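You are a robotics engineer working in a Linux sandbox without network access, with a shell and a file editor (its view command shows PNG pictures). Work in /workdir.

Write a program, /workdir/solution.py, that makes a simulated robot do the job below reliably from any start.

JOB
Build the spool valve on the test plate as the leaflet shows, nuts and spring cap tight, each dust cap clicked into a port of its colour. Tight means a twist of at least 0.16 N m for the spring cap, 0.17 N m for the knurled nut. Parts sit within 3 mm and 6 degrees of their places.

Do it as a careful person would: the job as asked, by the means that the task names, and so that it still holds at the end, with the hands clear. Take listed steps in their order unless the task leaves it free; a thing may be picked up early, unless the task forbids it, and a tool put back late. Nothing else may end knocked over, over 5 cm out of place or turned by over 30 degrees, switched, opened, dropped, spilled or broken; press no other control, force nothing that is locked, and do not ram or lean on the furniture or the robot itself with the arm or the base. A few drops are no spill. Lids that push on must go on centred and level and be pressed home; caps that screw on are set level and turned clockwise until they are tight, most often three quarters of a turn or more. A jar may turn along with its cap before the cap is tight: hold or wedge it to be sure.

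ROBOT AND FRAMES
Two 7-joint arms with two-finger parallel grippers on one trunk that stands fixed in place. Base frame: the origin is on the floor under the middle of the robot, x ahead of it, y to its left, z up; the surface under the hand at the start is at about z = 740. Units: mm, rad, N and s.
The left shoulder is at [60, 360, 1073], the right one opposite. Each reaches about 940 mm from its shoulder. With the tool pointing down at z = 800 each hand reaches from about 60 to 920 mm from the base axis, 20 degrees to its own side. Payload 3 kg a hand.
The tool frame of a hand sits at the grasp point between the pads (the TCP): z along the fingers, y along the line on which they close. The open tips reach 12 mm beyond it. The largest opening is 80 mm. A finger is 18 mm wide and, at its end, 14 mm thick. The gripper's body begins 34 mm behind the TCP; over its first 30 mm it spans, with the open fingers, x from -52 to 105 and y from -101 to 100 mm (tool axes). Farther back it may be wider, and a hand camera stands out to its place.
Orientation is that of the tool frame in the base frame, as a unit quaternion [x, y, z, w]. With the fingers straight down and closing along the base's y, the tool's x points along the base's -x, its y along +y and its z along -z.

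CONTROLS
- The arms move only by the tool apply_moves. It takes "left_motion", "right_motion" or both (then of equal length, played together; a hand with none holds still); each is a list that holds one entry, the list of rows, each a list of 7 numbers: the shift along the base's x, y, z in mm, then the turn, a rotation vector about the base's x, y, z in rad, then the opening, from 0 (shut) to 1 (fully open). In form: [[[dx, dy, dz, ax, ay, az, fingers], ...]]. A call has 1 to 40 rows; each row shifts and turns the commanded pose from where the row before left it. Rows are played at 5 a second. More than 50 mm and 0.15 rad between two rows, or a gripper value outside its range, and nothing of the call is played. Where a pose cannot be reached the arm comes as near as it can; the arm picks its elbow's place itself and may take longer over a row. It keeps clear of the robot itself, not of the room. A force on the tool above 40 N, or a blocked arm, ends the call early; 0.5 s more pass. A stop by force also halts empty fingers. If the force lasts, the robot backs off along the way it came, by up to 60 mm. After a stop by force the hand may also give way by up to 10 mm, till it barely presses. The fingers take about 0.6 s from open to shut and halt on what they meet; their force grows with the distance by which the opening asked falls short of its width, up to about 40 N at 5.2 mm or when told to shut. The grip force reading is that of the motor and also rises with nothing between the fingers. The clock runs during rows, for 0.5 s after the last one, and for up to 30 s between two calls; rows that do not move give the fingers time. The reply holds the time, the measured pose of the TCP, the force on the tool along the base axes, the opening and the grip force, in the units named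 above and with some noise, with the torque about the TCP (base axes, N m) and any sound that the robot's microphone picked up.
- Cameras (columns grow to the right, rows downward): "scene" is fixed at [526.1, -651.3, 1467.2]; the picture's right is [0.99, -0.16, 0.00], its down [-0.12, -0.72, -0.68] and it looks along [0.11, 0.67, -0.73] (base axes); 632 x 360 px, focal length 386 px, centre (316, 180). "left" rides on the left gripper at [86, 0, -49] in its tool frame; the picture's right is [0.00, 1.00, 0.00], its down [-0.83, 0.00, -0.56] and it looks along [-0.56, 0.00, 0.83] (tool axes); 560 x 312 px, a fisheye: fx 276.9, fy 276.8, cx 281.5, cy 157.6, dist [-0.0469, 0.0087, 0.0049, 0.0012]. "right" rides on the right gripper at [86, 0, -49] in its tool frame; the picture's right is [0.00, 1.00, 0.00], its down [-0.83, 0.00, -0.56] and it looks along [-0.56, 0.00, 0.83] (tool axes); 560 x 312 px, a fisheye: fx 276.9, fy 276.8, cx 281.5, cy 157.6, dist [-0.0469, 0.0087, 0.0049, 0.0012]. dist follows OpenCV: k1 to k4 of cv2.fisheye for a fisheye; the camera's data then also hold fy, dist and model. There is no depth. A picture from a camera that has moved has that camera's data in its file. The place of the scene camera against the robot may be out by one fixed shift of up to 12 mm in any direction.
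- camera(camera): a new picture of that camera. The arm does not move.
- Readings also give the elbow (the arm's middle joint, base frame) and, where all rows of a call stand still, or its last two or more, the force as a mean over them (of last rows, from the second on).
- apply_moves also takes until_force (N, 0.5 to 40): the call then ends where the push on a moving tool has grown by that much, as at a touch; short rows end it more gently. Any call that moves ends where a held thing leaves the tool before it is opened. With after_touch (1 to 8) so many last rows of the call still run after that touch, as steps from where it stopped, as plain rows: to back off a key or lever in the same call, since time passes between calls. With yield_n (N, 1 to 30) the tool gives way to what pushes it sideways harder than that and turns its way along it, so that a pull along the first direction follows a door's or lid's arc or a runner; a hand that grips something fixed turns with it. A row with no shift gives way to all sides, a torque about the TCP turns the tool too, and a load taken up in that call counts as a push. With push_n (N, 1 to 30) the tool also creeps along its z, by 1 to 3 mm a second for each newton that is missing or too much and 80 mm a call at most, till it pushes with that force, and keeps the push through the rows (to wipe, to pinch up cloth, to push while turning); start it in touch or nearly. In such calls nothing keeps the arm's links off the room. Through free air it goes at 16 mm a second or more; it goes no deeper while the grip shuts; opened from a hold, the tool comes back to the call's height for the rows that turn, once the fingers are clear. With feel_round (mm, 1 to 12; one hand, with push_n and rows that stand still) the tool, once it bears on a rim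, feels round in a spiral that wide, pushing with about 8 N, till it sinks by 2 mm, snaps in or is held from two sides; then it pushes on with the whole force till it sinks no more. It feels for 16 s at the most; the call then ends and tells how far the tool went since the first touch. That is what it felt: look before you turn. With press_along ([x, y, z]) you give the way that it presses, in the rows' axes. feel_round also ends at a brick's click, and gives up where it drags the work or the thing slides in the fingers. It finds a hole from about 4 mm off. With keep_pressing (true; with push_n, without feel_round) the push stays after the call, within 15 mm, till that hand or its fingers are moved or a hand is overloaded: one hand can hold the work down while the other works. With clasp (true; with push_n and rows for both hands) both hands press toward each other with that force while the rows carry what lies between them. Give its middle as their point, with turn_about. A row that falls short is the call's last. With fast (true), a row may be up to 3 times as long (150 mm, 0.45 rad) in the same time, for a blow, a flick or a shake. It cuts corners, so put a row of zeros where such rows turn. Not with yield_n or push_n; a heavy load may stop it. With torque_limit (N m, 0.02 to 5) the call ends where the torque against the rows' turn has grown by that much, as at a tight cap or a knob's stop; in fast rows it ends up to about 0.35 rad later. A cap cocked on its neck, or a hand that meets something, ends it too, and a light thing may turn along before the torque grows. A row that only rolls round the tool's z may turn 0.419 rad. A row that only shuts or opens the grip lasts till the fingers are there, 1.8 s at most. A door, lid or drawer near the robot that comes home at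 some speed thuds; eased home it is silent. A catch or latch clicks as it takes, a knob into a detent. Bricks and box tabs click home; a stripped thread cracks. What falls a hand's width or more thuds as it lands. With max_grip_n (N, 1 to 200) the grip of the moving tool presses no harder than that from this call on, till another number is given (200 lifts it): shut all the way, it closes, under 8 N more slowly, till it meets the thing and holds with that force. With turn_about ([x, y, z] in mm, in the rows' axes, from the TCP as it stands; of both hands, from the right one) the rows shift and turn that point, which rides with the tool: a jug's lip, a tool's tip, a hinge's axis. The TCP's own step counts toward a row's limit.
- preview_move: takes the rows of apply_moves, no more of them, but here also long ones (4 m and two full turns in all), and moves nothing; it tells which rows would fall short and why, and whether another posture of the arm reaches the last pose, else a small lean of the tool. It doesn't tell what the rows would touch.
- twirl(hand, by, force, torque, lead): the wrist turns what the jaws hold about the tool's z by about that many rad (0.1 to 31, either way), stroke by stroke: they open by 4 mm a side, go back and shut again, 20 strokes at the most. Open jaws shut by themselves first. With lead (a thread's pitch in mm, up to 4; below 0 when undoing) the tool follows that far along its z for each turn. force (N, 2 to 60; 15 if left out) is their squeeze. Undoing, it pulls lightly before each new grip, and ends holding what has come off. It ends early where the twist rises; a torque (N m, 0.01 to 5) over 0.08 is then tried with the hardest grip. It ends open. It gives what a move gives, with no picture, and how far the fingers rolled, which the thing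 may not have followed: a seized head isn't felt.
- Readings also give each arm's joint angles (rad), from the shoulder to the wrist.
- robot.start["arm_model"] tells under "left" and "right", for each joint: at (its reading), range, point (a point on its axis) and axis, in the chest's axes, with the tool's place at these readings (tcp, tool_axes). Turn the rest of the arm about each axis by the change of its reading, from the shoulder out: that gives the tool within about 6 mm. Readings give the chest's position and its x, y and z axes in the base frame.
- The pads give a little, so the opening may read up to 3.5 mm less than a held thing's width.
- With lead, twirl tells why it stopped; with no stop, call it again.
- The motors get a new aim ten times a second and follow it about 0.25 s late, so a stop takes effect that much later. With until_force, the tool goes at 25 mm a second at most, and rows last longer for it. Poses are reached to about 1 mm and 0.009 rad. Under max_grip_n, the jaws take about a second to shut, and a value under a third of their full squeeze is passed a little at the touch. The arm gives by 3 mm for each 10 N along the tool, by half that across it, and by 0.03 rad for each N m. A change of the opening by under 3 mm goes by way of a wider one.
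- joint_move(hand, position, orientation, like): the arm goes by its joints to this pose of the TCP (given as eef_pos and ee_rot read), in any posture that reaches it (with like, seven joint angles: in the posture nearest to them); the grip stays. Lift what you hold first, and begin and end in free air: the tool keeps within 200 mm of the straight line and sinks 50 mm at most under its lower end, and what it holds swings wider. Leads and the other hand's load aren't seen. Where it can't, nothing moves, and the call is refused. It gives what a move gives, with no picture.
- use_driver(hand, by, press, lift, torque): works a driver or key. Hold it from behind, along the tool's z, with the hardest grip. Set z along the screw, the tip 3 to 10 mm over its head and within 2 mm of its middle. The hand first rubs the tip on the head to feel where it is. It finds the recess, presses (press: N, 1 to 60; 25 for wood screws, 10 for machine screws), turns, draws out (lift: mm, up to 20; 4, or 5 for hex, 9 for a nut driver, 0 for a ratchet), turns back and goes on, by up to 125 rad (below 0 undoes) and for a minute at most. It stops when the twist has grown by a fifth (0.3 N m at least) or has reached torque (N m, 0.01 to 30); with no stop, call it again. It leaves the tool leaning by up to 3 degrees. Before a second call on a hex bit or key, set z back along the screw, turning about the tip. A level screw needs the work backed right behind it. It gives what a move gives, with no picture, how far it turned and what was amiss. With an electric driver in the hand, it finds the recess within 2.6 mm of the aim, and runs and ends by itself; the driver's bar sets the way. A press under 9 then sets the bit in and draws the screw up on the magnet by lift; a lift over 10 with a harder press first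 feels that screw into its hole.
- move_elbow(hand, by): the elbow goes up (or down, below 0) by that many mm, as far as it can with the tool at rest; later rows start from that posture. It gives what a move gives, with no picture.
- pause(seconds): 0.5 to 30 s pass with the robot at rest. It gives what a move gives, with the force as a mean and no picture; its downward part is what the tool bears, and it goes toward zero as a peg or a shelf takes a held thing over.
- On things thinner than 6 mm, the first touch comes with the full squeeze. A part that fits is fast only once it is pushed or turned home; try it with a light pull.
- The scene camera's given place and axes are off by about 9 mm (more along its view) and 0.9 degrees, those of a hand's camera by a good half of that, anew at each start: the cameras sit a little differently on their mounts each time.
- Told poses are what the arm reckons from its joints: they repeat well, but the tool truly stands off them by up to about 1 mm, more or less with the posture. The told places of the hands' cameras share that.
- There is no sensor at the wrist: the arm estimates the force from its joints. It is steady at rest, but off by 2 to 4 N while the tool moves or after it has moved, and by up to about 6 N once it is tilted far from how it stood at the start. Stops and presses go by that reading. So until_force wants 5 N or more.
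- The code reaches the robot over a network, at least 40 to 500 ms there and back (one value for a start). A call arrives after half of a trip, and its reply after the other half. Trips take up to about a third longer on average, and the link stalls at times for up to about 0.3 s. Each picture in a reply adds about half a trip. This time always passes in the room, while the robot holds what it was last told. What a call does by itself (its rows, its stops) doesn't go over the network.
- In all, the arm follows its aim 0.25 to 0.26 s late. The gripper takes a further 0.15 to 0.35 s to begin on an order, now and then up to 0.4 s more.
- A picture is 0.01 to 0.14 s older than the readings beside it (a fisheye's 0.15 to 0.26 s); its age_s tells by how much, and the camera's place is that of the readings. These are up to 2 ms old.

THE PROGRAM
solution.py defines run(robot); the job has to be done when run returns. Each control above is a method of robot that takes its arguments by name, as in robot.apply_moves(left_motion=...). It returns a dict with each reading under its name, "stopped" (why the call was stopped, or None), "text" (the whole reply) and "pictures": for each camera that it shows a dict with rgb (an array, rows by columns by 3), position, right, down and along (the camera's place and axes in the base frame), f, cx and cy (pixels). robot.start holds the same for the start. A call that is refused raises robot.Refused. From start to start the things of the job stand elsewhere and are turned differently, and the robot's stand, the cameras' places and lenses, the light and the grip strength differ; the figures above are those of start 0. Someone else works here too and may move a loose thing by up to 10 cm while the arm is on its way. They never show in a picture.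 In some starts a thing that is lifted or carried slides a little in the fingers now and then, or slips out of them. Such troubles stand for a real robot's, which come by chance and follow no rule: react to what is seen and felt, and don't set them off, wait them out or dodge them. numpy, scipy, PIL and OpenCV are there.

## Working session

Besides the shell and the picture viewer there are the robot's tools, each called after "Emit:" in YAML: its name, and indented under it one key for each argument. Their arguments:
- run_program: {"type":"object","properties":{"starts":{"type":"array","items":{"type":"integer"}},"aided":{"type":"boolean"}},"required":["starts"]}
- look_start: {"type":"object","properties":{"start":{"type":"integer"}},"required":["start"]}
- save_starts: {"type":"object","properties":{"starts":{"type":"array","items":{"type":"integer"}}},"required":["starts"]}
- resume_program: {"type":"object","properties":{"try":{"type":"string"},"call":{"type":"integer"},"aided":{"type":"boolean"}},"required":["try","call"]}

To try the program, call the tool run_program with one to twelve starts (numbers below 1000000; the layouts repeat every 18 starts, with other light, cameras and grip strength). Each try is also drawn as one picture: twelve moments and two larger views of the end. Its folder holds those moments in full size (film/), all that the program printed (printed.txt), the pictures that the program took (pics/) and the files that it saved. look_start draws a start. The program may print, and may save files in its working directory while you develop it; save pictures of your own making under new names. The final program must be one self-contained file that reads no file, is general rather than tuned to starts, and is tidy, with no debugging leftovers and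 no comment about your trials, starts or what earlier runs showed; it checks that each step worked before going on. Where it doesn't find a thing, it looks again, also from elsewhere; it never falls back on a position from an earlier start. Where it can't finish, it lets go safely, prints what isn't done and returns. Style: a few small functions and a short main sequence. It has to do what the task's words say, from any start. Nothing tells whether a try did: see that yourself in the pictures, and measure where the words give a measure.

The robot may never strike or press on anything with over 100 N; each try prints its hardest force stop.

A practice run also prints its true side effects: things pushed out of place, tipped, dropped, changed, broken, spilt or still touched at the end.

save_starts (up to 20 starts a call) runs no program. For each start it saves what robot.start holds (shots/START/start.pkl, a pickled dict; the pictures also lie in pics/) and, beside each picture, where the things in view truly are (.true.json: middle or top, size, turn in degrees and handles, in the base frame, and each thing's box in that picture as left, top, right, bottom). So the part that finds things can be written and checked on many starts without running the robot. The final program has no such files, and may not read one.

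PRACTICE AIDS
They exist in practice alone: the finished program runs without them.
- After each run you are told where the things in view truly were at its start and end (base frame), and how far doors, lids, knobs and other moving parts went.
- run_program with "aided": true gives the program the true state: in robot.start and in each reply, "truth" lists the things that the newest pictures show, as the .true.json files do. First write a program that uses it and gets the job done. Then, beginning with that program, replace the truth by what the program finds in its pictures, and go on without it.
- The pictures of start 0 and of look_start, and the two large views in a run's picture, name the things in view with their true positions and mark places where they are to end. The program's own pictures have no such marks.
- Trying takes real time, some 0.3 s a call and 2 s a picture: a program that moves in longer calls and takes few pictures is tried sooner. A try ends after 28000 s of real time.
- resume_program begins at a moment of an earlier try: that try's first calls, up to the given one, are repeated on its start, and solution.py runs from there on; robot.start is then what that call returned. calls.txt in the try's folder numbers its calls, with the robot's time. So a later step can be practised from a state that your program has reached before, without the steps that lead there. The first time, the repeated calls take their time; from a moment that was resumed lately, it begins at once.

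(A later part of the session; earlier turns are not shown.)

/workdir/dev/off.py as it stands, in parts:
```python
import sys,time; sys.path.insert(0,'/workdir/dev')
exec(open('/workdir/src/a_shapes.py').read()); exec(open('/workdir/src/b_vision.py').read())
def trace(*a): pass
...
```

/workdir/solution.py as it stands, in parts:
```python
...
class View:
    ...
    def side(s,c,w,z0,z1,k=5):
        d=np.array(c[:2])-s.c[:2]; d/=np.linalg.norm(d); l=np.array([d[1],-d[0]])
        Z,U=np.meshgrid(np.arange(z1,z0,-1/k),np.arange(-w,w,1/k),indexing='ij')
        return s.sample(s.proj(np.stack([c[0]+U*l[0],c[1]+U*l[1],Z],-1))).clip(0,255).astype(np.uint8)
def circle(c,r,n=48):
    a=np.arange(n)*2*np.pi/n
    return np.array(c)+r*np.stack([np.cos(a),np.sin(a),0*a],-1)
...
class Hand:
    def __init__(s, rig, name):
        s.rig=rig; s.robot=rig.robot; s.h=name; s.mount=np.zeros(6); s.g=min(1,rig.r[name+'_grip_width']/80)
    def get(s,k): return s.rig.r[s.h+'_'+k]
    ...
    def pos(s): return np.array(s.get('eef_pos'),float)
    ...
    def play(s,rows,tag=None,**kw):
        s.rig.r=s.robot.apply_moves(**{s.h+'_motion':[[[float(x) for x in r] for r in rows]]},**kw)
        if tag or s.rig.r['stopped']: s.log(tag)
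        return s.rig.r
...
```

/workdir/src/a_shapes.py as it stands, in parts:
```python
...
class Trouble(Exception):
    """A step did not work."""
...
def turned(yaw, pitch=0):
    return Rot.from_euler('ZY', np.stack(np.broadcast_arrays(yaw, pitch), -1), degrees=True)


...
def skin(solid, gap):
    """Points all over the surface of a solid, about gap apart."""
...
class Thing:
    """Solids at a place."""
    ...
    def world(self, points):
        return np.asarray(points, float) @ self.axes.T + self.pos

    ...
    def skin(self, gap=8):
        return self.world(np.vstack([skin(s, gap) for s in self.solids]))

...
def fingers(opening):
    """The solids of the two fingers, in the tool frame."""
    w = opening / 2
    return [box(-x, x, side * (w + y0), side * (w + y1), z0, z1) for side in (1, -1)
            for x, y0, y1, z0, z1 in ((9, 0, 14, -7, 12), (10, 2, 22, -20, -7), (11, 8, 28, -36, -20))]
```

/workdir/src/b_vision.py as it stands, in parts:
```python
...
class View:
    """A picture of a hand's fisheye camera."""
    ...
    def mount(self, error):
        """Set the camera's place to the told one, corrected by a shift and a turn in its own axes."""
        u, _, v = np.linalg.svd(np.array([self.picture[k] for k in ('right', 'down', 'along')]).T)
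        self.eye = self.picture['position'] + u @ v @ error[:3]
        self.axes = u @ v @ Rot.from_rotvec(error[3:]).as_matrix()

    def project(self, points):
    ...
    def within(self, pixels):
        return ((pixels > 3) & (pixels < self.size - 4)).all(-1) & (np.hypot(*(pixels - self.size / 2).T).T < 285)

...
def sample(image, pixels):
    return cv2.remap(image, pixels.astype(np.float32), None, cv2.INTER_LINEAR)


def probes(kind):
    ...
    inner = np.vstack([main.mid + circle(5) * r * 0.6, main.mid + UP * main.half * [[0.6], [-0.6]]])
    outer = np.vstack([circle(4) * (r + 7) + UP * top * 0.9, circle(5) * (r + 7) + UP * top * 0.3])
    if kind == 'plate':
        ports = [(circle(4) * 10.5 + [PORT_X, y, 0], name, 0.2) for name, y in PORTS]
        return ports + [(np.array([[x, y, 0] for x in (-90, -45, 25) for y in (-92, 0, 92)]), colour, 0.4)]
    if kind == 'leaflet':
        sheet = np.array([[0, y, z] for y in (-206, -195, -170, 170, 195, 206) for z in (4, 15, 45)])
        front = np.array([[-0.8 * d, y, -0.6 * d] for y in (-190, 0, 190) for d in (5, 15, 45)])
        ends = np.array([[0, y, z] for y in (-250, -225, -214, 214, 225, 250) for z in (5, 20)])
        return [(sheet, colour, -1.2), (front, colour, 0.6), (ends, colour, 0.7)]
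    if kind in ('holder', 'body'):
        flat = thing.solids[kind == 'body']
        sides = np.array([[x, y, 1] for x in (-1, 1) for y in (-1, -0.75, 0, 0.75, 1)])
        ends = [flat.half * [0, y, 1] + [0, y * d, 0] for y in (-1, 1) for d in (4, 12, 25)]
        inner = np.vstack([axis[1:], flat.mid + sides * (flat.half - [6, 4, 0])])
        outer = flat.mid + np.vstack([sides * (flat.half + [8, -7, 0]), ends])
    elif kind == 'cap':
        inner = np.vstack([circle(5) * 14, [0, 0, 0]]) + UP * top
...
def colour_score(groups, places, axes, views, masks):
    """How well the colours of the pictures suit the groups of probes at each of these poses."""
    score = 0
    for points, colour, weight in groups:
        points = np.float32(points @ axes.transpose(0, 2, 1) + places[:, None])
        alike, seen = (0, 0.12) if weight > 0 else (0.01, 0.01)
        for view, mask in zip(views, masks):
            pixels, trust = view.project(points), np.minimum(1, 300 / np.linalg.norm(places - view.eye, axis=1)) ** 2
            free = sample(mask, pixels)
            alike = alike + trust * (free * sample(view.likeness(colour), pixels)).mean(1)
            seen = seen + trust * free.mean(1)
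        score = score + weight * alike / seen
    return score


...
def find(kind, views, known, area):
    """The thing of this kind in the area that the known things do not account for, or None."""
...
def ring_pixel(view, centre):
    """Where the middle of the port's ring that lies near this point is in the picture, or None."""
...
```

```bash
cd /workdir; python3 - <<'EOF'
s=open('src/b_vision.py').read()
s=s.replace("""        ends = np.array([[0, y, z] for y in (-250, -225, -214, 214, 225, 250) for z in (5, 20)])
        return [(sheet, colour, -1.2), (front, colour, 0.6), (ends, colour, 0.7)]""","""        end = np.array([[0, y, z] for y in (214, 225, 250) for z in (5, 20)])
        return [(sheet, colour, -1.2), (front, colour, 0.6), (end, colour, 0.35), (end * [1, -1, 1], colour, 0.35)]""")
open('src/b_vision.py','w').write(s)
EOF
cat > src/c_arm.py <<'EOF'


# ---------------------------------------------------------------- arms

class Pose(namedtuple('Pose', 'pos yaw pitch')):
    """A pose of the TCP with the fingers closing level. At yaw 0 the camera is on the robot's side;
    a pitch above 0 lowers it."""

    @property
    def rot(self):
        return turned(self.yaw, 180 - self.pitch)

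    def shifted(self, by):
        return self._replace(pos=self.pos + by)

    def carry(self, thing):
        """Where a thing that is given in the tool frame is."""
        return Thing(thing.kind, self.pos + self.rot.apply(thing.pos), self.rot * thing.rot)

    def holding(self, thing):
        """The thing in the tool frame."""
        return Thing(thing.kind, self.rot.inv().apply(thing.pos - self.pos), self.rot.inv() * thing.rot)


def profile(corners, half_width):
    """Points on a surface that runs through these corners (x, z) and is that wide to either side."""
    line = np.vstack([np.linspace(a, b, int(np.hypot(*np.subtract(a, b)) // 8) + 2) for a, b in zip(corners, corners[1:])])
    return np.array([[x, y, z] for x, z in line for y in np.linspace(-half_width, half_width, half_width // 4 + 2)])


PALM = profile([(-31, -100), (-18, -34), (18, -34), (31, -100)], 101)
SIDE_BOX = profile([(-53, -85), (-53, -44), (-29, -44)], 16)
CAMERA = profile([(30, -95), (72, -76), (75, -57), (93, -47), (111, -70)], 13)
FLANGE = np.vstack([circle(32) * 45 - UP * z for z in (105, 125, 150)])
GRIPPER = np.vstack([PALM, SIDE_BOX, CAMERA, FLANGE])


def wrap(angle, middle=0):
    return (angle - middle + 180) % 360 - 180 + middle


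class Arm:
    """One arm, with its camera's calibration and the thing that it holds."""

    def __init__(self, cell, name, side):
        self.cell, self.name, self.side = cell, name, side
        self.shoulder = np.array([60, 360 * side, 1073])
        self.home = Pose(np.array([400, 430 * side, 1060]), 0, 0)
        self.mount, self.tone, self.plate = np.zeros(6), None, None
        self.opening, self.held = 80, None

    def read(self, name):
        return np.array(self.cell.reading[f'{self.name}_{name}'], float)

    @property
    def pose(self):
        x, y, z = Rot.from_quat(self.read('ee_rot')).as_matrix().T
        return Pose(self.read('eef_pos'), np.degrees(np.arctan2(-y[0], y[1])), np.degrees(np.arctan2(-x[2], -z[2])))

    def roll(self, pose):
        """How far the last joint stands from the middle of its range, which is 164 degrees either way."""
        x, y, _ = pose.pos - self.shoulder
        return wrap(pose.yaw - np.degrees(np.arctan2(y, x)) + 45 * self.side)

    def wrist(self, pose):
        along = pose.rot.apply(UP)
        flange = pose.pos - 207 * along
        back = np.cross(along, np.cross(self.shoulder - flange, along))
        return flange + 88 * back / np.linalg.norm(back)

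    def spare_reach(self, pose):
        return 712 - np.linalg.norm(self.wrist(pose) - self.shoulder)

    def clearance(self, pose, opening, things, held=None):
        """How near the hand, the wrist and what the hand holds come to the table and the things."""
        tips = np.vstack([skin(s, 7) for s in fingers(opening)])
        points = pose.pos + pose.rot.apply(np.vstack([GRIPPER, tips] + ([held.skin()] if held else [])))
        forearm = self.wrist(pose) + np.outer([0, 0.1, 0.2, 0.3], self.shoulder + 150 * UP - self.wrist(pose))
        gaps = [points[:, 2].min() - TABLE + 1]
        for thing in things:
            if thing.distance(pose.pos) < 350:
                low = points[points[:, 2] < thing.middle[2] + thing.height / 2 + 60]
                gaps += [thing.distance(low).min(initial=60), thing.distance(forearm).min() - 70]
        return min(gaps)

    def between(self, start, goal, count):
        """Poses on the straight way, with the yaw turning the way that the last joint can."""
        turn = wrap(goal.yaw - start.yaw, self.roll(goal) - self.roll(start))
        return [Pose(start.pos + (goal.pos - start.pos) * t, start.yaw + turn * t, start.pitch + (goal.pitch - start.pitch) * t)
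                for t in np.arange(1, count + 1) / count]

    def rows(self, goals, step=48, at_least=1, angle=8):
        """Rows that lead from the measured pose through the goals."""
        rows, pose, rot = [], self.pose, Rot.from_quat(self.read('ee_rot'))
        for goal in goals:
            end = self.between(pose, goal, 1)[0]
            turn = np.hypot(end.yaw - pose.yaw, end.pitch - pose.pitch)
            count = int(np.ceil(max(np.linalg.norm(goal.pos - pose.pos) / step, turn / angle, at_least)))
            for after in self.between(pose, goal, count):
                rows.append([*(after.pos - pose.pos), *(after.rot * rot.inv()).as_rotvec(), self.opening / 80])
                pose, rot = after, after.rot
        return rows

    def play(self, rows, **options):
        """Play the rows; gives why they were stopped, or None."""
        for first in range(0, len(rows), 40):
            motion = {f'{self.name}_motion': [np.array(rows[first:first + 40], float).tolist()]}
            if self.cell.call('apply_moves', **motion, **options)['stopped']:
                break
        return self.cell.reading['stopped']

    def move(self, *goals, step=48):
        stopped = self.play(self.rows(goals, step))
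        if stopped or np.linalg.norm(self.pose.pos - goals[-1].pos) > 12:
            raise Trouble(f'the {self.name} arm did not get to {goals[-1].pos.round()}: {stopped}')

    def settle(self, goal):
        for _ in range(4):
            if np.linalg.norm((self.pose.pos - goal.pos) * [1, 1, 0.5]) > 0.35 or abs(wrap(self.pose.yaw - goal.yaw)) > 0.3:
                self.move(goal, step=15)

    def travel(self, goal):
        """Go up, across at the lowest height that clears everything, and down to the goal."""
        start, things = self.pose, self.cell.things
        for z in np.arange(max(start.pos[2], goal.pos[2]), 1150, 20):
            ends = [pose.shifted(UP * (z - pose.pos[2])) for pose in (start, goal)]
            way = self.between(*ends, len(self.rows(ends[1:], 35)))
            if all(self.clearance(pose, 80, things, self.held) > 25 for pose in ends[:1] + way):
                return self.move(*ends, goal)
        raise Trouble(f'no free way for the {self.name} arm')

    def reaches(self, *goals):
        rows = np.array(self.rows(goals, step=300, angle=60)).tolist()
        return 'short' not in str(self.cell.robot.preview_move(**{f'{self.name}_motion': [rows]}))

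    def grip(self, opening, force=200):
        self.opening = opening
        self.play([[0] * 6 + [opening / 80]], max_grip_n=force)

    def look(self):
        self.cell.call('pause', seconds=0.5)
        picture = self.cell.robot.camera(camera=self.name)
        self.cell.record(self, picture)  #dev
        return View(picture['pictures'][self.name], self, self.read('grip_width'))

    def aim(self, target, yaw, pitch, distance):
        """The pose in which the camera sees the target in the middle of its picture."""
        pose = Pose(target, yaw, pitch)
        return pose.shifted(-pose.rot.apply(np.array([86, 0, -49]) + np.array([-0.563, 0, 0.827]) * distance))
EOF
cat > src/d_cell.py <<'EOF'


# ---------------------------------------------------------------- what stands where

PARTS = ['body', 'sleeve', 'red', 'green', 'yellow', 'yellow', 'cap', 'spool', 'nut', 'nut', 'seat', 'spring']


class Cell:
    """The robot and what is known of the things before it."""

    def __init__(self, robot):
        self.robot, self.reading = robot, robot.start
        self.arms = [Arm(self, 'left', 1), Arm(self, 'right', -1)]
        self.fixed, self.loose = [], []
        self.missing = ['leaflet', 'holder'] + PARTS

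    @property
    def things(self):
        return self.fixed + self.loose

    def call(self, control, **arguments):
        self.reading = getattr(self.robot, control)(**arguments)
        self.logcall(control, arguments)  #dev
        return self.reading

    def move_both(self, *goals):
        count = max(len(arm.rows([goal])) for arm, goal in zip(self.arms, goals))
        self.call('apply_moves', **{f'{arm.name}_motion': [np.array(arm.rows([goal], at_least=count)).tolist()]
                                    for arm, goal in zip(self.arms, goals)})

    def use(self, arm):
        """Clear the other arm out of this arm's way."""
        for other in self.arms:
            if other is not arm and np.linalg.norm(other.pose.pos - other.home.pos) > 30:
                other.travel(other.home)


def overview(cell, shift=0):
    """Pictures of the whole table from high above it."""
    views = []
    for arm in cell.arms:
        arm.move(arm.pose.shifted(UP * max(0, 1010 - arm.pose.pos[2])))
    stations = [((450, 340, 0, -10), (450, -110, 0, -10)), ((690, 340, -15, -8), (690, -110, 0, -8)),
                ((690, 110, 0, -8), (690, -370, 15, -8)), ((450, 110, 0, -10), (450, -370, 0, -10)),
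                ((735, 330, -75, -5), (735, -360, 75, -5))]
    for pair in stations:
        cell.move_both(*[Pose(np.array([x - shift, y + shift * 0.5, 990]), yaw + shift * 0.3, pitch) for x, y, yaw, pitch in pair])
        views += [arm.look() for arm in cell.arms]
    cell.move_both(*[arm.home for arm in cell.arms])
    return views


def table_tone(views):
    grid = np.dstack(np.meshgrid(np.arange(380, 800, 10), np.arange(-450, 420, 10))).reshape(1, -1, 2)
    grid = np.insert(np.float32(grid), 2, TABLE, axis=2)
    return np.median(np.vstack([sample(v.tones, v.project(grid))[v.within(v.project(grid))] for v in views]), axis=0)


def calibrate(arm, plate, views):
    """Work out how the camera sits on the hand, and where this arm has the plate, from the ports' rings."""
    cell, rings = arm.cell, np.array([[PORT_X, y, 0] for _, y in PORTS])
    cell.use(arm)
    for yaw, pitch, distance in ((0, -24, 200), (0, 12, 240), (50, 0, 220), (-45, 0, 220), (-95, -5, 220)):
        arm.travel(arm.aim(plate.world([-55, 0, 0]), plate.yaw + yaw * arm.side, pitch, distance))
        views.append(arm.look())
    own = [v for v in views if v.arm is arm]

    def posed(x):
        arm.mount = x[:6] * np.repeat([1, 0.01], 3)
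        arm.plate = Thing('plate', x[6:9], turned(x[9]))
        for view in own:
            view.mount(arm.mount)
        return arm.plate

    def errors(x):
        centres = posed(x).world(rings)
        misses = [(view.project(centres[k]) - pixel) * np.linalg.norm(centres[k] - view.eye) / 250 for view, k, pixel in seen]
        return np.concatenate(misses + [x[:6] * np.repeat([0.1, 0.5], 3)])

    x = np.r_[np.zeros(6), plate.pos, plate.yaw]
    for _ in range(2):
        seen = [(v, k, ring_pixel(v, centre)) for k, centre in enumerate(posed(x).world(rings)) for v in own]
        seen = [sighting for sighting in seen if sighting[2] is not None]
        if len(seen) < 10:
            raise Trouble(f'the {arm.name} camera does not see the ports')
        solved = least_squares(errors, x, loss='soft_l1', f_scale=0.4)
        x = solved.x
        trace('calibrated', arm.name, len(seen), x, solved.fun[:-6].std())  #dev
    posed(x)


def locate_missing(cell, views):
    for kind in list(cell.missing):
        area = AREA + [[350, 0], [150, 0]] if kind == 'leaflet' else AREA
        thing = find(kind, views, cell.things, area)
        if thing:
            cell.missing.remove(kind)
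            (cell.fixed if kind in ('leaflet', 'holder') else cell.loose).append(thing)
            cell.compare('found', thing)  #dev


def survey(cell):
    """Find the plate, calibrate both cameras on it, and find everything else."""
    views, plate = [], None
    for shift in (0, 60):
        views += overview(cell, shift)
        for arm in cell.arms:
            arm.tone = table_tone([v for v in views if v.arm is arm])
        plate = find('plate', views, [], AREA)
        if plate:
            break
    else:
        raise Trouble('the plate is not to be seen')
    cell.fixed.append(plate)
    for arm in cell.arms:
        calibrate(arm, plate, views)
    cell.fixed[0] = Thing('plate', np.mean([arm.plate.pos for arm in cell.arms], axis=0), cell.arms[0].plate.rot)
    locate_missing(cell, views)
    if cell.missing:
        cell.use(None)
        locate_missing(cell, views + overview(cell, 60))
EOF
cat > dev/devhead.py <<'EOF'
import pickle, time
np.set_printoptions(precision=2, suppress=True, linewidth=200)
LOG = open('log.txt', 'w', buffering=1)
NAMES={'valve body':'body','bronze sleeve':'sleeve','passed spool':'spool','spring seat':'seat','coil spring':'spring','spring cap':'cap','knurled nut':'nut','red dust cap':'red','yellow dust cap':'yellow','green dust cap':'green','plug holder':'holder','leaflet':'leaflet'}
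STATE = dict(t=0, n=0, truth=[], shots=[])
def fmt(a): return f'{float(a):.2f}' if isinstance(a, (float, np.floating)) else str(a)
def trace(*a): print(f"{STATE['t']:.0f}s #{STATE['n']}", *map(fmt, a), file=LOG)
def _logcall(cell, control, arguments):
    r = cell.reading; STATE['t'] = r['t']; STATE['n'] += 1
    extra = [l for l in r['text'].split('\n') if l and not l.startswith(('t:', 'left_', 'right_', 'chest', 'stops so far', 'left joints', 'right joints'))]
    opts = {k: v for k, v in arguments.items() if 'motion' not in k and k not in ('seconds', 'max_grip_n')}
    if extra or opts:
        h = arguments.get('hand') or ('left' if 'left_motion' in arguments else 'right')
        trace('  >', control if control != 'apply_moves' else '', opts, h[0], np.array(r[h + '_eef_pos']), 'F', r[h + '_ft_force'], 'T', r[h + '_torque'][2], 'w', r[h + '_grip_width'], [e[:230] for e in extra])
def _record(cell, arm, r):
    STATE['n'] += 1; p = dict(r['pictures'][arm.name]); truth = r.get('truth') or []
    p.update(hand=arm.name, tcp=arm.pose.pos, quat=arm.read('ee_rot'), width=float(arm.read('grip_width')), mount=arm.mount.copy(), tone=arm.tone, truth=truth, t=STATE['t'],
             things=[(t.kind, t.pos, t.rot.as_quat()) for t in cell.things], held=arm.held and (arm.held.kind, arm.held.pos, arm.held.rot.as_quat()), plate=arm.plate and (arm.plate.pos, arm.plate.yaw))
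    p['rgb'] = cv2.imencode('.png', p['rgb'])[1]; STATE['shots'].append(p)
    for t in truth: STATE['truth'] = [q for q in STATE['truth'] if q['name'] != t['name'] or (NAMES[t['name']] in ('nut', 'yellow') and np.linalg.norm(np.subtract(q['centre'], t['centre'])) > 3)] + [t]
def _compare(cell, tag, thing, *more):
    T = [t for t in STATE['truth'] if NAMES[t['name']] == thing.kind]; note = ''
    if T and thing.kind != 'leaflet':
        t = min(T[::-1], key=lambda t: np.linalg.norm(t['centre'] - thing.middle)); note = f"err {thing.middle - t['centre']} tilt {t['tilt']} yaw {t['yaw']}"
    trace(f"[{len(STATE['shots']) - 1}]", tag, thing.kind, thing.pos, f'yaw {thing.yaw:.1f} tilt {np.degrees(np.arccos(min(1, thing.axes[2, 2]))):.1f}', note, *more)
Cell.logcall, Cell.record, Cell.compare = _logcall, _record, _compare
_preview = Arm.reaches
def _reaches(self, *g):
    STATE['n'] += 1; ok = _preview(self, *g)
    if not ok: trace('  preview refused', self.name, [(p.pos.round(), round(p.yaw), round(p.pitch)) for p in g])
    return ok
Arm.reaches = _reaches
_run = run
def run(robot):
    try: _run(robot)
    except Exception:
        import traceback; traceback.print_exc(file=LOG); raise
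    finally: trace('end'); pickle.dump(STATE['shots'], open('shots.pkl', 'wb'))
EOF
cat > dev/build.py <<'EOF'
import sys,glob
src=''.join(open(f).read() for f in sorted(glob.glob('/workdir/src/*.py')))
if 'final' in sys.argv: src=''.join(l for l in src.splitlines(True) if not l.rstrip().endswith('#dev'))
else: src+='\n'+''.join(open(f).read() for f in sys.argv[1:])+open('/workdir/dev/devhead.py').read()
open('/workdir/solution.py','w').write(src); compile(src,'solution.py','exec'); print(src.count('\n'),'lines')
EOF
cat > dev/x1.py <<'EOF'
def run(robot):
    cell=Cell(robot); survey(cell); trace('missing',cell.missing)
    arm=cell.arms[1]; trace(robot.preview_move(right_motion=[[[900,0,0,0,0,0,1]]]))
    pickle.dump([(t.kind,t.pos,t.rot.as_quat()) for t in cell.things],open('things.pkl','wb'))
EOF
python3 dev/build.py dev/x1.py
```

```text
746 lines
```

Emit:
run_program:
  starts: [13,15,8,11]
  aided: true

```text
start 13: the program crashed; ended at 34 s after 29 calls; force stops 0; side effects: none; picture: runs/015_start13/film.png
truly, at the start (base frame, mm): valve body middle [629.0, 11.0, 779.0], turned -89.0 degrees; bronze sleeve middle [723.0, 96.0, 784.0], turned -31.0 degrees; passed spool middle [759.0, 242.0, 790.0], turned -96.0 degrees; spring seat middle [870.0, 271.0, 750.0], turned 127.0 degrees; coil spring middle [675.0, 216.0, 753.0], turned -79.0 degrees; spring cap middle [864.0, -237.0, 775.0], turned 61.0 degrees; knurled nut middle [571.0, -176.0, 748.0], turned 107.0 degrees; knurled nut middle [844.0, -112.0, 748.0], turned 45.0 degrees; red dust cap middle [592.0, -459.0, 751.0], turned -121.0 degrees; yellow dust cap middle [766.0, -233.0, 750.0], turned 139.0 degrees; yellow dust cap middle [561.0, -259.0, 751.0], turned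 105.0 degrees; green dust cap middle [805.0, -167.0, 751.0], turned -28.0 degrees; plug holder middle [714.0, -359.0, 750.0], turned -118.0 degrees
truly, at the end (base frame, mm): valve body middle [629.0, 11.0, 779.0], turned -89.0 degrees; bronze sleeve middle [723.0, 96.0, 784.0], turned -31.0 degrees; passed spool middle [759.0, 242.0, 790.0], turned -96.0 degrees; spring seat middle [870.0, 271.0, 750.0], turned 127.0 degrees; coil spring middle [675.0, 216.0, 753.0], turned -79.0 degrees; spring cap middle [864.0, -237.0, 775.0], turned 61.0 degrees; knurled nut middle [571.0, -176.0, 748.0], turned 107.0 degrees; knurled nut middle [844.0, -112.0, 748.0], turned 45.0 degrees; red dust cap middle [592.0, -459.0, 751.0], turned -121.0 degrees; yellow dust cap middle [766.0, -233.0, 750.0], turned 139.0 degrees; yellow dust cap middle [561.0, -259.0, 751.0], turned 105.0 degrees; green dust cap middle [805.0, -167.0, 751.0], turned -28.0 degrees; plug holder middle [714.0, -359.0, 750.0], turned -118.0 degrees
Traceback (most recent call last):
  File "solution.py", line 743, in run
    try: _run(robot)
         ~~~~^^^^^^^
  File "solution.py", line 706, in run
    cell=Cell(robot); survey(cell); trace('missing',cell.missing)
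                      ~~~~~~^^^^^^
  File "solution.py", line 698, in survey
    calibrate(arm, plate, views)
    ~~~~~~~~~^^^^^^^^^^^^^^^^^^^
  File "solution.py", line 646, in calibrate
    arm.travel(arm.aim(plate.world([-55, 0, 0]), plate.yaw + yaw * arm.side, pitch, distance))
    ~~~~~~~~~~^^^^^^^^^^^^^^^^^^^^^^^^^^^^^^^^^^^^^^^^^^^^^^^^^^^^^^^^^^^^^^^^^^^^^^^^^^^^^^^^
  File "solution.py", line 562, in travel
    return self.move(*ends, goal)
           ~~~~~~~~~^^^^^^^^^^^^^
  File "solution.py", line 548, in move
    raise Trouble(f'the {self.name} arm did not get to {goals[-1].pos.round()}: {stopped}')
<run_path>.Trouble: the left arm did not get to [706. -77. 882.]: None

start 15: the program crashed; ended at 48 s after 29 calls; force stops 0; side effects: none; picture: runs/015_start15/film.png
truly, at the start (base frame, mm): valve body middle [854.0, -3.0, 779.0], turned -54.0 degrees; bronze sleeve middle [560.0, 143.0, 784.0], turned 58.0 degrees; passed spool middle [691.0, 135.0, 790.0], turned -105.0 degrees; spring seat middle [824.0, 175.0, 750.0], turned 129.0 degrees; coil spring middle [642.0, 71.0, 753.0], turned 10.0 degrees; spring cap middle [855.0, -279.0, 775.0], turned 8.0 degrees; knurled nut middle [598.0, -337.0, 748.0], turned 177.0 degrees; knurled nut middle [662.0, -215.0, 748.0], turned -136.0 degrees; red dust cap middle [685.0, -262.0, 751.0], turned 26.0 degrees; yellow dust cap middle [845.0, -156.0, 751.0], turned 121.0 degrees; yellow dust cap middle [576.0, -282.0, 751.0], turned 44.0 degrees; green dust cap middle [640.0, -40.0, 751.0], turned 39.0 degrees; plug holder middle [715.0, -378.0, 750.0], turned -91.0 degrees
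truly, at the end (base frame, mm): valve body middle [854.0, -3.0, 779.0], turned -54.0 degrees; bronze sleeve middle [560.0, 143.0, 784.0], turned 58.0 degrees; passed spool middle [691.0, 135.0, 790.0], turned -105.0 degrees; spring seat middle [824.0, 175.0, 750.0], turned 129.0 degrees; coil spring middle [642.0, 71.0, 753.0], turned 10.0 degrees; spring cap middle [855.0, -279.0, 775.0], turned 8.0 degrees; knurled nut middle [598.0, -337.0, 748.0], turned 177.0 degrees; knurled nut middle [662.0, -215.0, 748.0], turned -136.0 degrees; red dust cap middle [685.0, -262.0, 751.0], turned 26.0 degrees; yellow dust cap middle [845.0, -156.0, 751.0], turned 121.0 degrees; yellow dust cap middle [576.0, -282.0, 751.0], turned 44.0 degrees; green dust cap middle [640.0, -40.0, 751.0], turned 39.0 degrees; plug holder middle [715.0, -378.0, 750.0], turned -91.0 degrees; leaflet middle [1055.0, -37.0, 873.0], turned -95.0 degrees
Traceback (most recent call last):
  File "solution.py", line 743, in run
    try: _run(robot)
         ~~~~^^^^^^^
  File "solution.py", line 706, in run
    cell=Cell(robot); survey(cell); trace('missing',cell.missing)
                      ~~~~~~^^^^^^
  File "solution.py", line 698, in survey
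    calibrate(arm, plate, views)
    ~~~~~~~~~^^^^^^^^^^^^^^^^^^^
  File "solution.py", line 646, in calibrate
    arm.travel(arm.aim(plate.world([-55, 0, 0]), plate.yaw + yaw * arm.side, pitch, distance))
    ~~~~~~~~~~^^^^^^^^^^^^^^^^^^^^^^^^^^^^^^^^^^^^^^^^^^^^^^^^^^^^^^^^^^^^^^^^^^^^^^^^^^^^^^^^
  File "solution.py", line 562, in travel
    return self.move(*ends, goal)
           ~~~~~~~~~^^^^^^^^^^^^^
  File "solution.py", line 548, in move
    raise Trouble(f'the {self.name} arm did not get to {goals[-1].pos.round()}: {stopped}')
<run_path>.Trouble: the left arm did not get to [720. -77. 882.]: None

start 8: the program crashed; ended at 60 s after 45 calls; force stops 0; side effects: none; picture: runs/015_start8/film.png
truly, at the start (base frame, mm): valve body middle [815.0, 353.0, 779.0], turned 142.0 degrees; bronze sleeve middle [552.0, 366.0, 784.0], turned -111.0 degrees; passed spool middle [629.0, 409.0, 790.0], turned -127.0 degrees; spring seat middle [548.0, 112.0, 750.0], turned -107.0 degrees; coil spring middle [578.0, 256.0, 753.0], turned -170.0 degrees; spring cap middle [806.0, 139.0, 775.0], turned -130.0 degrees; knurled nut middle [500.0, -164.0, 748.0], turned 103.0 degrees; knurled nut middle [759.0, -154.0, 748.0], turned -51.0 degrees; red dust cap middle [640.0, -225.0, 751.0], turned 171.0 degrees; yellow dust cap middle [837.0, -28.0, 751.0], turned -18.0 degrees; yellow dust cap middle [545.0, -186.0, 751.0], turned -71.0 degrees; green dust cap middle [700.0, -70.0, 751.0], turned 71.0 degrees; plug holder middle [611.0, -105.0, 750.0], turned -90.0 degrees
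truly, at the end (base frame, mm): valve body middle [815.0, 353.0, 779.0], turned 142.0 degrees; bronze sleeve middle [552.0, 366.0, 784.0], turned -111.0 degrees; passed spool middle [629.0, 409.0, 790.0], turned -127.0 degrees; spring seat middle [548.0, 112.0, 750.0], turned -107.0 degrees; coil spring middle [578.0, 256.0, 753.0], turned -170.0 degrees; spring cap middle [806.0, 139.0, 775.0], turned -130.0 degrees; knurled nut middle [500.0, -164.0, 748.0], turned 103.0 degrees; knurled nut middle [759.0, -154.0, 748.0], turned -51.0 degrees; red dust cap middle [640.0, -225.0, 751.0], turned 171.0 degrees; yellow dust cap middle [837.0, -28.0, 751.0], turned -18.0 degrees; yellow dust cap middle [545.0, -186.0, 751.0], turned -71.0 degrees; green dust cap middle [700.0, -70.0, 751.0], turned 71.0 degrees; plug holder middle [611.0, -105.0, 750.0], turned -90.0 degrees
Traceback (most recent call last):
  File "solution.py", line 743, in run
    try: _run(robot)
         ~~~~^^^^^^^
  File "solution.py", line 706, in run
    cell=Cell(robot); survey(cell); trace('missing',cell.missing)
                      ~~~~~~^^^^^^
  File "solution.py", line 698, in survey
    calibrate(arm, plate, views)
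    ~~~~~~~~~^^^^^^^^^^^^^^^^^^^
  File "solution.py", line 646, in calibrate
    arm.travel(arm.aim(plate.world([-55, 0, 0]), plate.yaw + yaw * arm.side, pitch, distance))
    ~~~~~~~~~~^^^^^^^^^^^^^^^^^^^^^^^^^^^^^^^^^^^^^^^^^^^^^^^^^^^^^^^^^^^^^^^^^^^^^^^^^^^^^^^^
  File "solution.py", line 562, in travel
    return self.move(*ends, goal)
           ~~~~~~~~~^^^^^^^^^^^^^
  File "solution.py", line 548, in move
    raise Trouble(f'the {self.name} arm did not get to {goals[-1].pos.round()}: {stopped}')
<run_path>.Trouble: the right arm did not get to [670. 173. 882.]: None

start 11: the program ran to its end; ended at 98 s after 60 calls; force stops 0; side effects: none; picture: runs/015_start11/film.png
truly, at the start (base frame, mm): valve body middle [594.0, 146.0, 779.0], turned 40.0 degrees; bronze sleeve middle [566.0, 422.0, 784.0], turned 106.0 degrees; passed spool middle [529.0, 271.0, 790.0], turned -122.0 degrees; spring seat middle [734.0, -68.0, 750.0], turned -66.0 degrees; coil spring middle [616.0, 298.0, 753.0], turned 157.0 degrees; spring cap middle [389.0, -311.0, 775.0], turned 82.0 degrees; knurled nut middle [472.0, 29.0, 748.0], turned 165.0 degrees; knurled nut middle [726.0, -135.0, 748.0], turned -62.0 degrees; red dust cap middle [519.0, -170.0, 751.0], turned 146.0 degrees; yellow dust cap middle [494.0, -108.0, 751.0], turned 100.0 degrees; yellow dust cap middle [626.0, -359.0, 751.0], turned -136.0 degrees; green dust cap middle [729.0, -181.0, 751.0], turned 178.0 degrees; plug holder middle [561.0, -305.0, 750.0], turned -90.0 degrees
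truly, at the end (base frame, mm): valve body middle [594.0, 146.0, 779.0], turned 40.0 degrees; bronze sleeve middle [566.0, 422.0, 784.0], turned 106.0 degrees; passed spool middle [529.0, 271.0, 790.0], turned -122.0 degrees; spring seat middle [734.0, -68.0, 750.0], turned -66.0 degrees; coil spring middle [616.0, 298.0, 753.0], turned 157.0 degrees; spring cap middle [389.0, -311.0, 775.0], turned 82.0 degrees; knurled nut middle [472.0, 29.0, 748.0], turned 165.0 degrees; knurled nut middle [726.0, -135.0, 748.0], turned -62.0 degrees; red dust cap middle [519.0, -170.0, 751.0], turned 146.0 degrees; yellow dust cap middle [494.0, -108.0, 751.0], turned 100.0 degrees; yellow dust cap middle [626.0, -359.0, 751.0], turned -136.0 degrees; green dust cap middle [729.0, -181.0, 751.0], turned 178.0 degrees; plug holder middle [561.0, -305.0, 750.0], turned -90.0 degrees; leaflet middle [900.0, 12.0, 873.0], turned -81.0 degrees
```

```bash
cd /workdir; for s in 13 15 8 11; do grep -v option runs/015_start$s/log.txt | cut -c1-200; done
```

```text
34s #29   >  {} l [ 665.3   -8.7 1059.6] F [-1.8, -0.6, 0.2] T -0.11 w 79.90 ['left hand out of reach, approached as far as the arm can: row 13 (row 13: the arm is stretched; short by 34.0 mm and 0.01
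Traceback (most recent call last):
  File "solution.py", line 743, in run
    try: _run(robot)
         ~~~~^^^^^^^
  File "solution.py", line 706, in run
    cell=Cell(robot); survey(cell); trace('missing',cell.missing)
                      ~~~~~~^^^^^^
  File "solution.py", line 698, in survey
    calibrate(arm, plate, views)
    ~~~~~~~~~^^^^^^^^^^^^^^^^^^^
  File "solution.py", line 646, in calibrate
    arm.travel(arm.aim(plate.world([-55, 0, 0]), plate.yaw + yaw * arm.side, pitch, distance))
    ~~~~~~~~~~^^^^^^^^^^^^^^^^^^^^^^^^^^^^^^^^^^^^^^^^^^^^^^^^^^^^^^^^^^^^^^^^^^^^^^^^^^^^^^^^
  File "solution.py", line 562, in travel
    return self.move(*ends, goal)
           ~~~~~~~~~^^^^^^^^^^^^^
  File "solution.py", line 548, in move
    raise Trouble(f'the {self.name} arm did not get to {goals[-1].pos.round()}: {stopped}')
<run_path>.Trouble: the left arm did not get to [706. -77. 882.]: None
34s #29 end
48s #29   >  {} l [ 671.7    2.1 1059.4] F [-0.6, -0.2, 0.6] T 0.08 w 80.00 ['left hand out of reach, approached as far as the arm can: row 13 (row 13: the arm is stretched; short by 45.0 mm and 0.035
Traceback (most recent call last):
  File "solution.py", line 743, in run
    try: _run(robot)
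         ~~~~^^^^^^^
  File "solution.py", line 706, in run
    cell=Cell(robot); survey(cell); trace('missing',cell.missing)
                      ~~~~~~^^^^^^
  File "solution.py", line 698, in survey
    calibrate(arm, plate, views)
    ~~~~~~~~~^^^^^^^^^^^^^^^^^^^
  File "solution.py", line 646, in calibrate
    arm.travel(arm.aim(plate.world([-55, 0, 0]), plate.yaw + yaw * arm.side, pitch, distance))
    ~~~~~~~~~~^^^^^^^^^^^^^^^^^^^^^^^^^^^^^^^^^^^^^^^^^^^^^^^^^^^^^^^^^^^^^^^^^^^^^^^^^^^^^^^^
  File "solution.py", line 562, in travel
    return self.move(*ends, goal)
           ~~~~~~~~~^^^^^^^^^^^^^
  File "solution.py", line 548, in move
    raise Trouble(f'the {self.name} arm did not get to {goals[-1].pos.round()}: {stopped}')
<run_path>.Trouble: the left arm did not get to [720. -77. 882.]: None
48s #29 end
51s #43 calibrated left 39 [  0.24  -0.58  -7.76  -0.5   -1.01   0.97 699.93 169.85 764.86   0.07] 0.17
51s #43 calibrated left 39 [  0.25  -0.59  -7.76  -0.5   -1.01   0.98 699.93 169.85 764.85   0.07] 0.18
60s #45   >  {} r [ 627.    77.4 1060.3] F [-0.4, -0.8, 1.2] T -0.04 w 80.00 ['right hand out of reach, approached as far as the arm can: row 13 (row 13: the arm is stretched; short by 11.0 mm and 0.0
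Traceback (most recent call last):
  File "solution.py", line 743, in run
    try: _run(robot)
         ~~~~^^^^^^^
  File "solution.py", line 706, in run
    cell=Cell(robot); survey(cell); trace('missing',cell.missing)
                      ~~~~~~^^^^^^
  File "solution.py", line 698, in survey
    calibrate(arm, plate, views)
    ~~~~~~~~~^^^^^^^^^^^^^^^^^^^
  File "solution.py", line 646, in calibrate
    arm.travel(arm.aim(plate.world([-55, 0, 0]), plate.yaw + yaw * arm.side, pitch, distance))
    ~~~~~~~~~~^^^^^^^^^^^^^^^^^^^^^^^^^^^^^^^^^^^^^^^^^^^^^^^^^^^^^^^^^^^^^^^^^^^^^^^^^^^^^^^^
  File "solution.py", line 562, in travel
    return self.move(*ends, goal)
           ~~~~~~~~~^^^^^^^^^^^^^
  File "solution.py", line 548, in move
    raise Trouble(f'the {self.name} arm did not get to {goals[-1].pos.round()}: {stopped}')
<run_path>.Trouble: the right arm did not get to [670. 173. 882.]: None
60s #45 end
54s #43 calibrated left 34 [  1.61  -2.49   4.36  -0.63  -0.25  -1.06 651.35 -30.23 765.54   0.11] 0.14
54s #43 calibrated left 34 [  1.62  -2.51   4.4   -0.63  -0.26  -1.07 651.36 -30.24 765.52   0.11] 0.14
81s #59 calibrated right 32 [  5.44   1.92   0.41  -0.53  -0.67   0.41 651.86 -29.6  765.22  -0.04] 0.14
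81s #59 calibrated right 32 [  5.44   1.93   0.41  -0.53  -0.67   0.42 651.86 -29.6  765.24  -0.04] 0.14
81s #59 [19] found leaflet [807.13  -3.68 741.  ] yaw 8.8 tilt 36.0 
81s #59 [19] found holder [ 561.62 -304.46  740.  ] yaw 0.1 tilt 0.0 err [0.62 0.54 0.  ] tilt 0 yaw -90.0
81s #59 [19] found body [594.2  145.76 740.  ] yaw -50.4 tilt 0.0 err [ 0.2  -0.24 -0.25] tilt 0 yaw 40.0
81s #59 [19] found sleeve [566.84 422.04 740.  ] yaw 0.0 tilt 0.0 err [ 0.84  0.04 -0.25] tilt 0 yaw 106.0
81s #59 [19] found red [ 519.83 -169.86  740.  ] yaw 80.8 tilt 0.0 err [0.83 0.14 0.  ] tilt 0 yaw 146.0
81s #59 [19] found green [ 729.94 -180.87  740.  ] yaw -65.9 tilt 0.0 err [0.94 0.13 0.  ] tilt 0 yaw 178.0
81s #59 [19] found yellow [ 626.95 -358.62  740.  ] yaw -114.4 tilt 0.0 err [0.95 0.38 0.  ] tilt 0 yaw -136.0
81s #59 [19] found yellow [ 494.8  -107.79  740.  ] yaw 151.3 tilt 0.0 err [0.8  0.21 0.  ] tilt 0 yaw 100.0
81s #59 [19] found cap [ 390.18 -310.03  740.  ] yaw 176.4 tilt 0.0 err [ 1.18  0.97 -1.  ] tilt 0 yaw 82.0
81s #59 [19] found spool [529.7  270.17 740.  ] yaw -6.8 tilt 0.0 err [ 0.7  -0.83 -0.5 ] tilt 0 yaw -122.0
81s #59 [19] found nut [ 726.49 -135.55  740.  ] yaw -149.0 tilt 0.0 err [ 0.49 -0.55  0.  ] tilt 0 yaw -62.0
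81s #59 [19] found nut [472.36  28.68 740.  ] yaw 7.9 tilt 0.0 err [ 0.36 -0.32  0.  ] tilt 0 yaw 165.0
81s #59 [19] found seat [735.14 -68.22 740.  ] yaw -36.6 tilt 0.0 err [ 1.14 -0.22 -0.75] tilt 0 yaw -66.0
81s #59 [19] found spring [616.52 296.97 740.  ] yaw -44.8 tilt 0.0 err [ 0.52 -1.03 -0.15] tilt 0 yaw 157.0
81s #59 missing []
81s #59 {'stopped': None, 'text': 'right hand would fall short: row 1 (row 1: the arm is stretched; short by 694.0 mm and 0.0 rad; no clear posture reaches the last pose from here)', 'right hand would
81s #59 end
```

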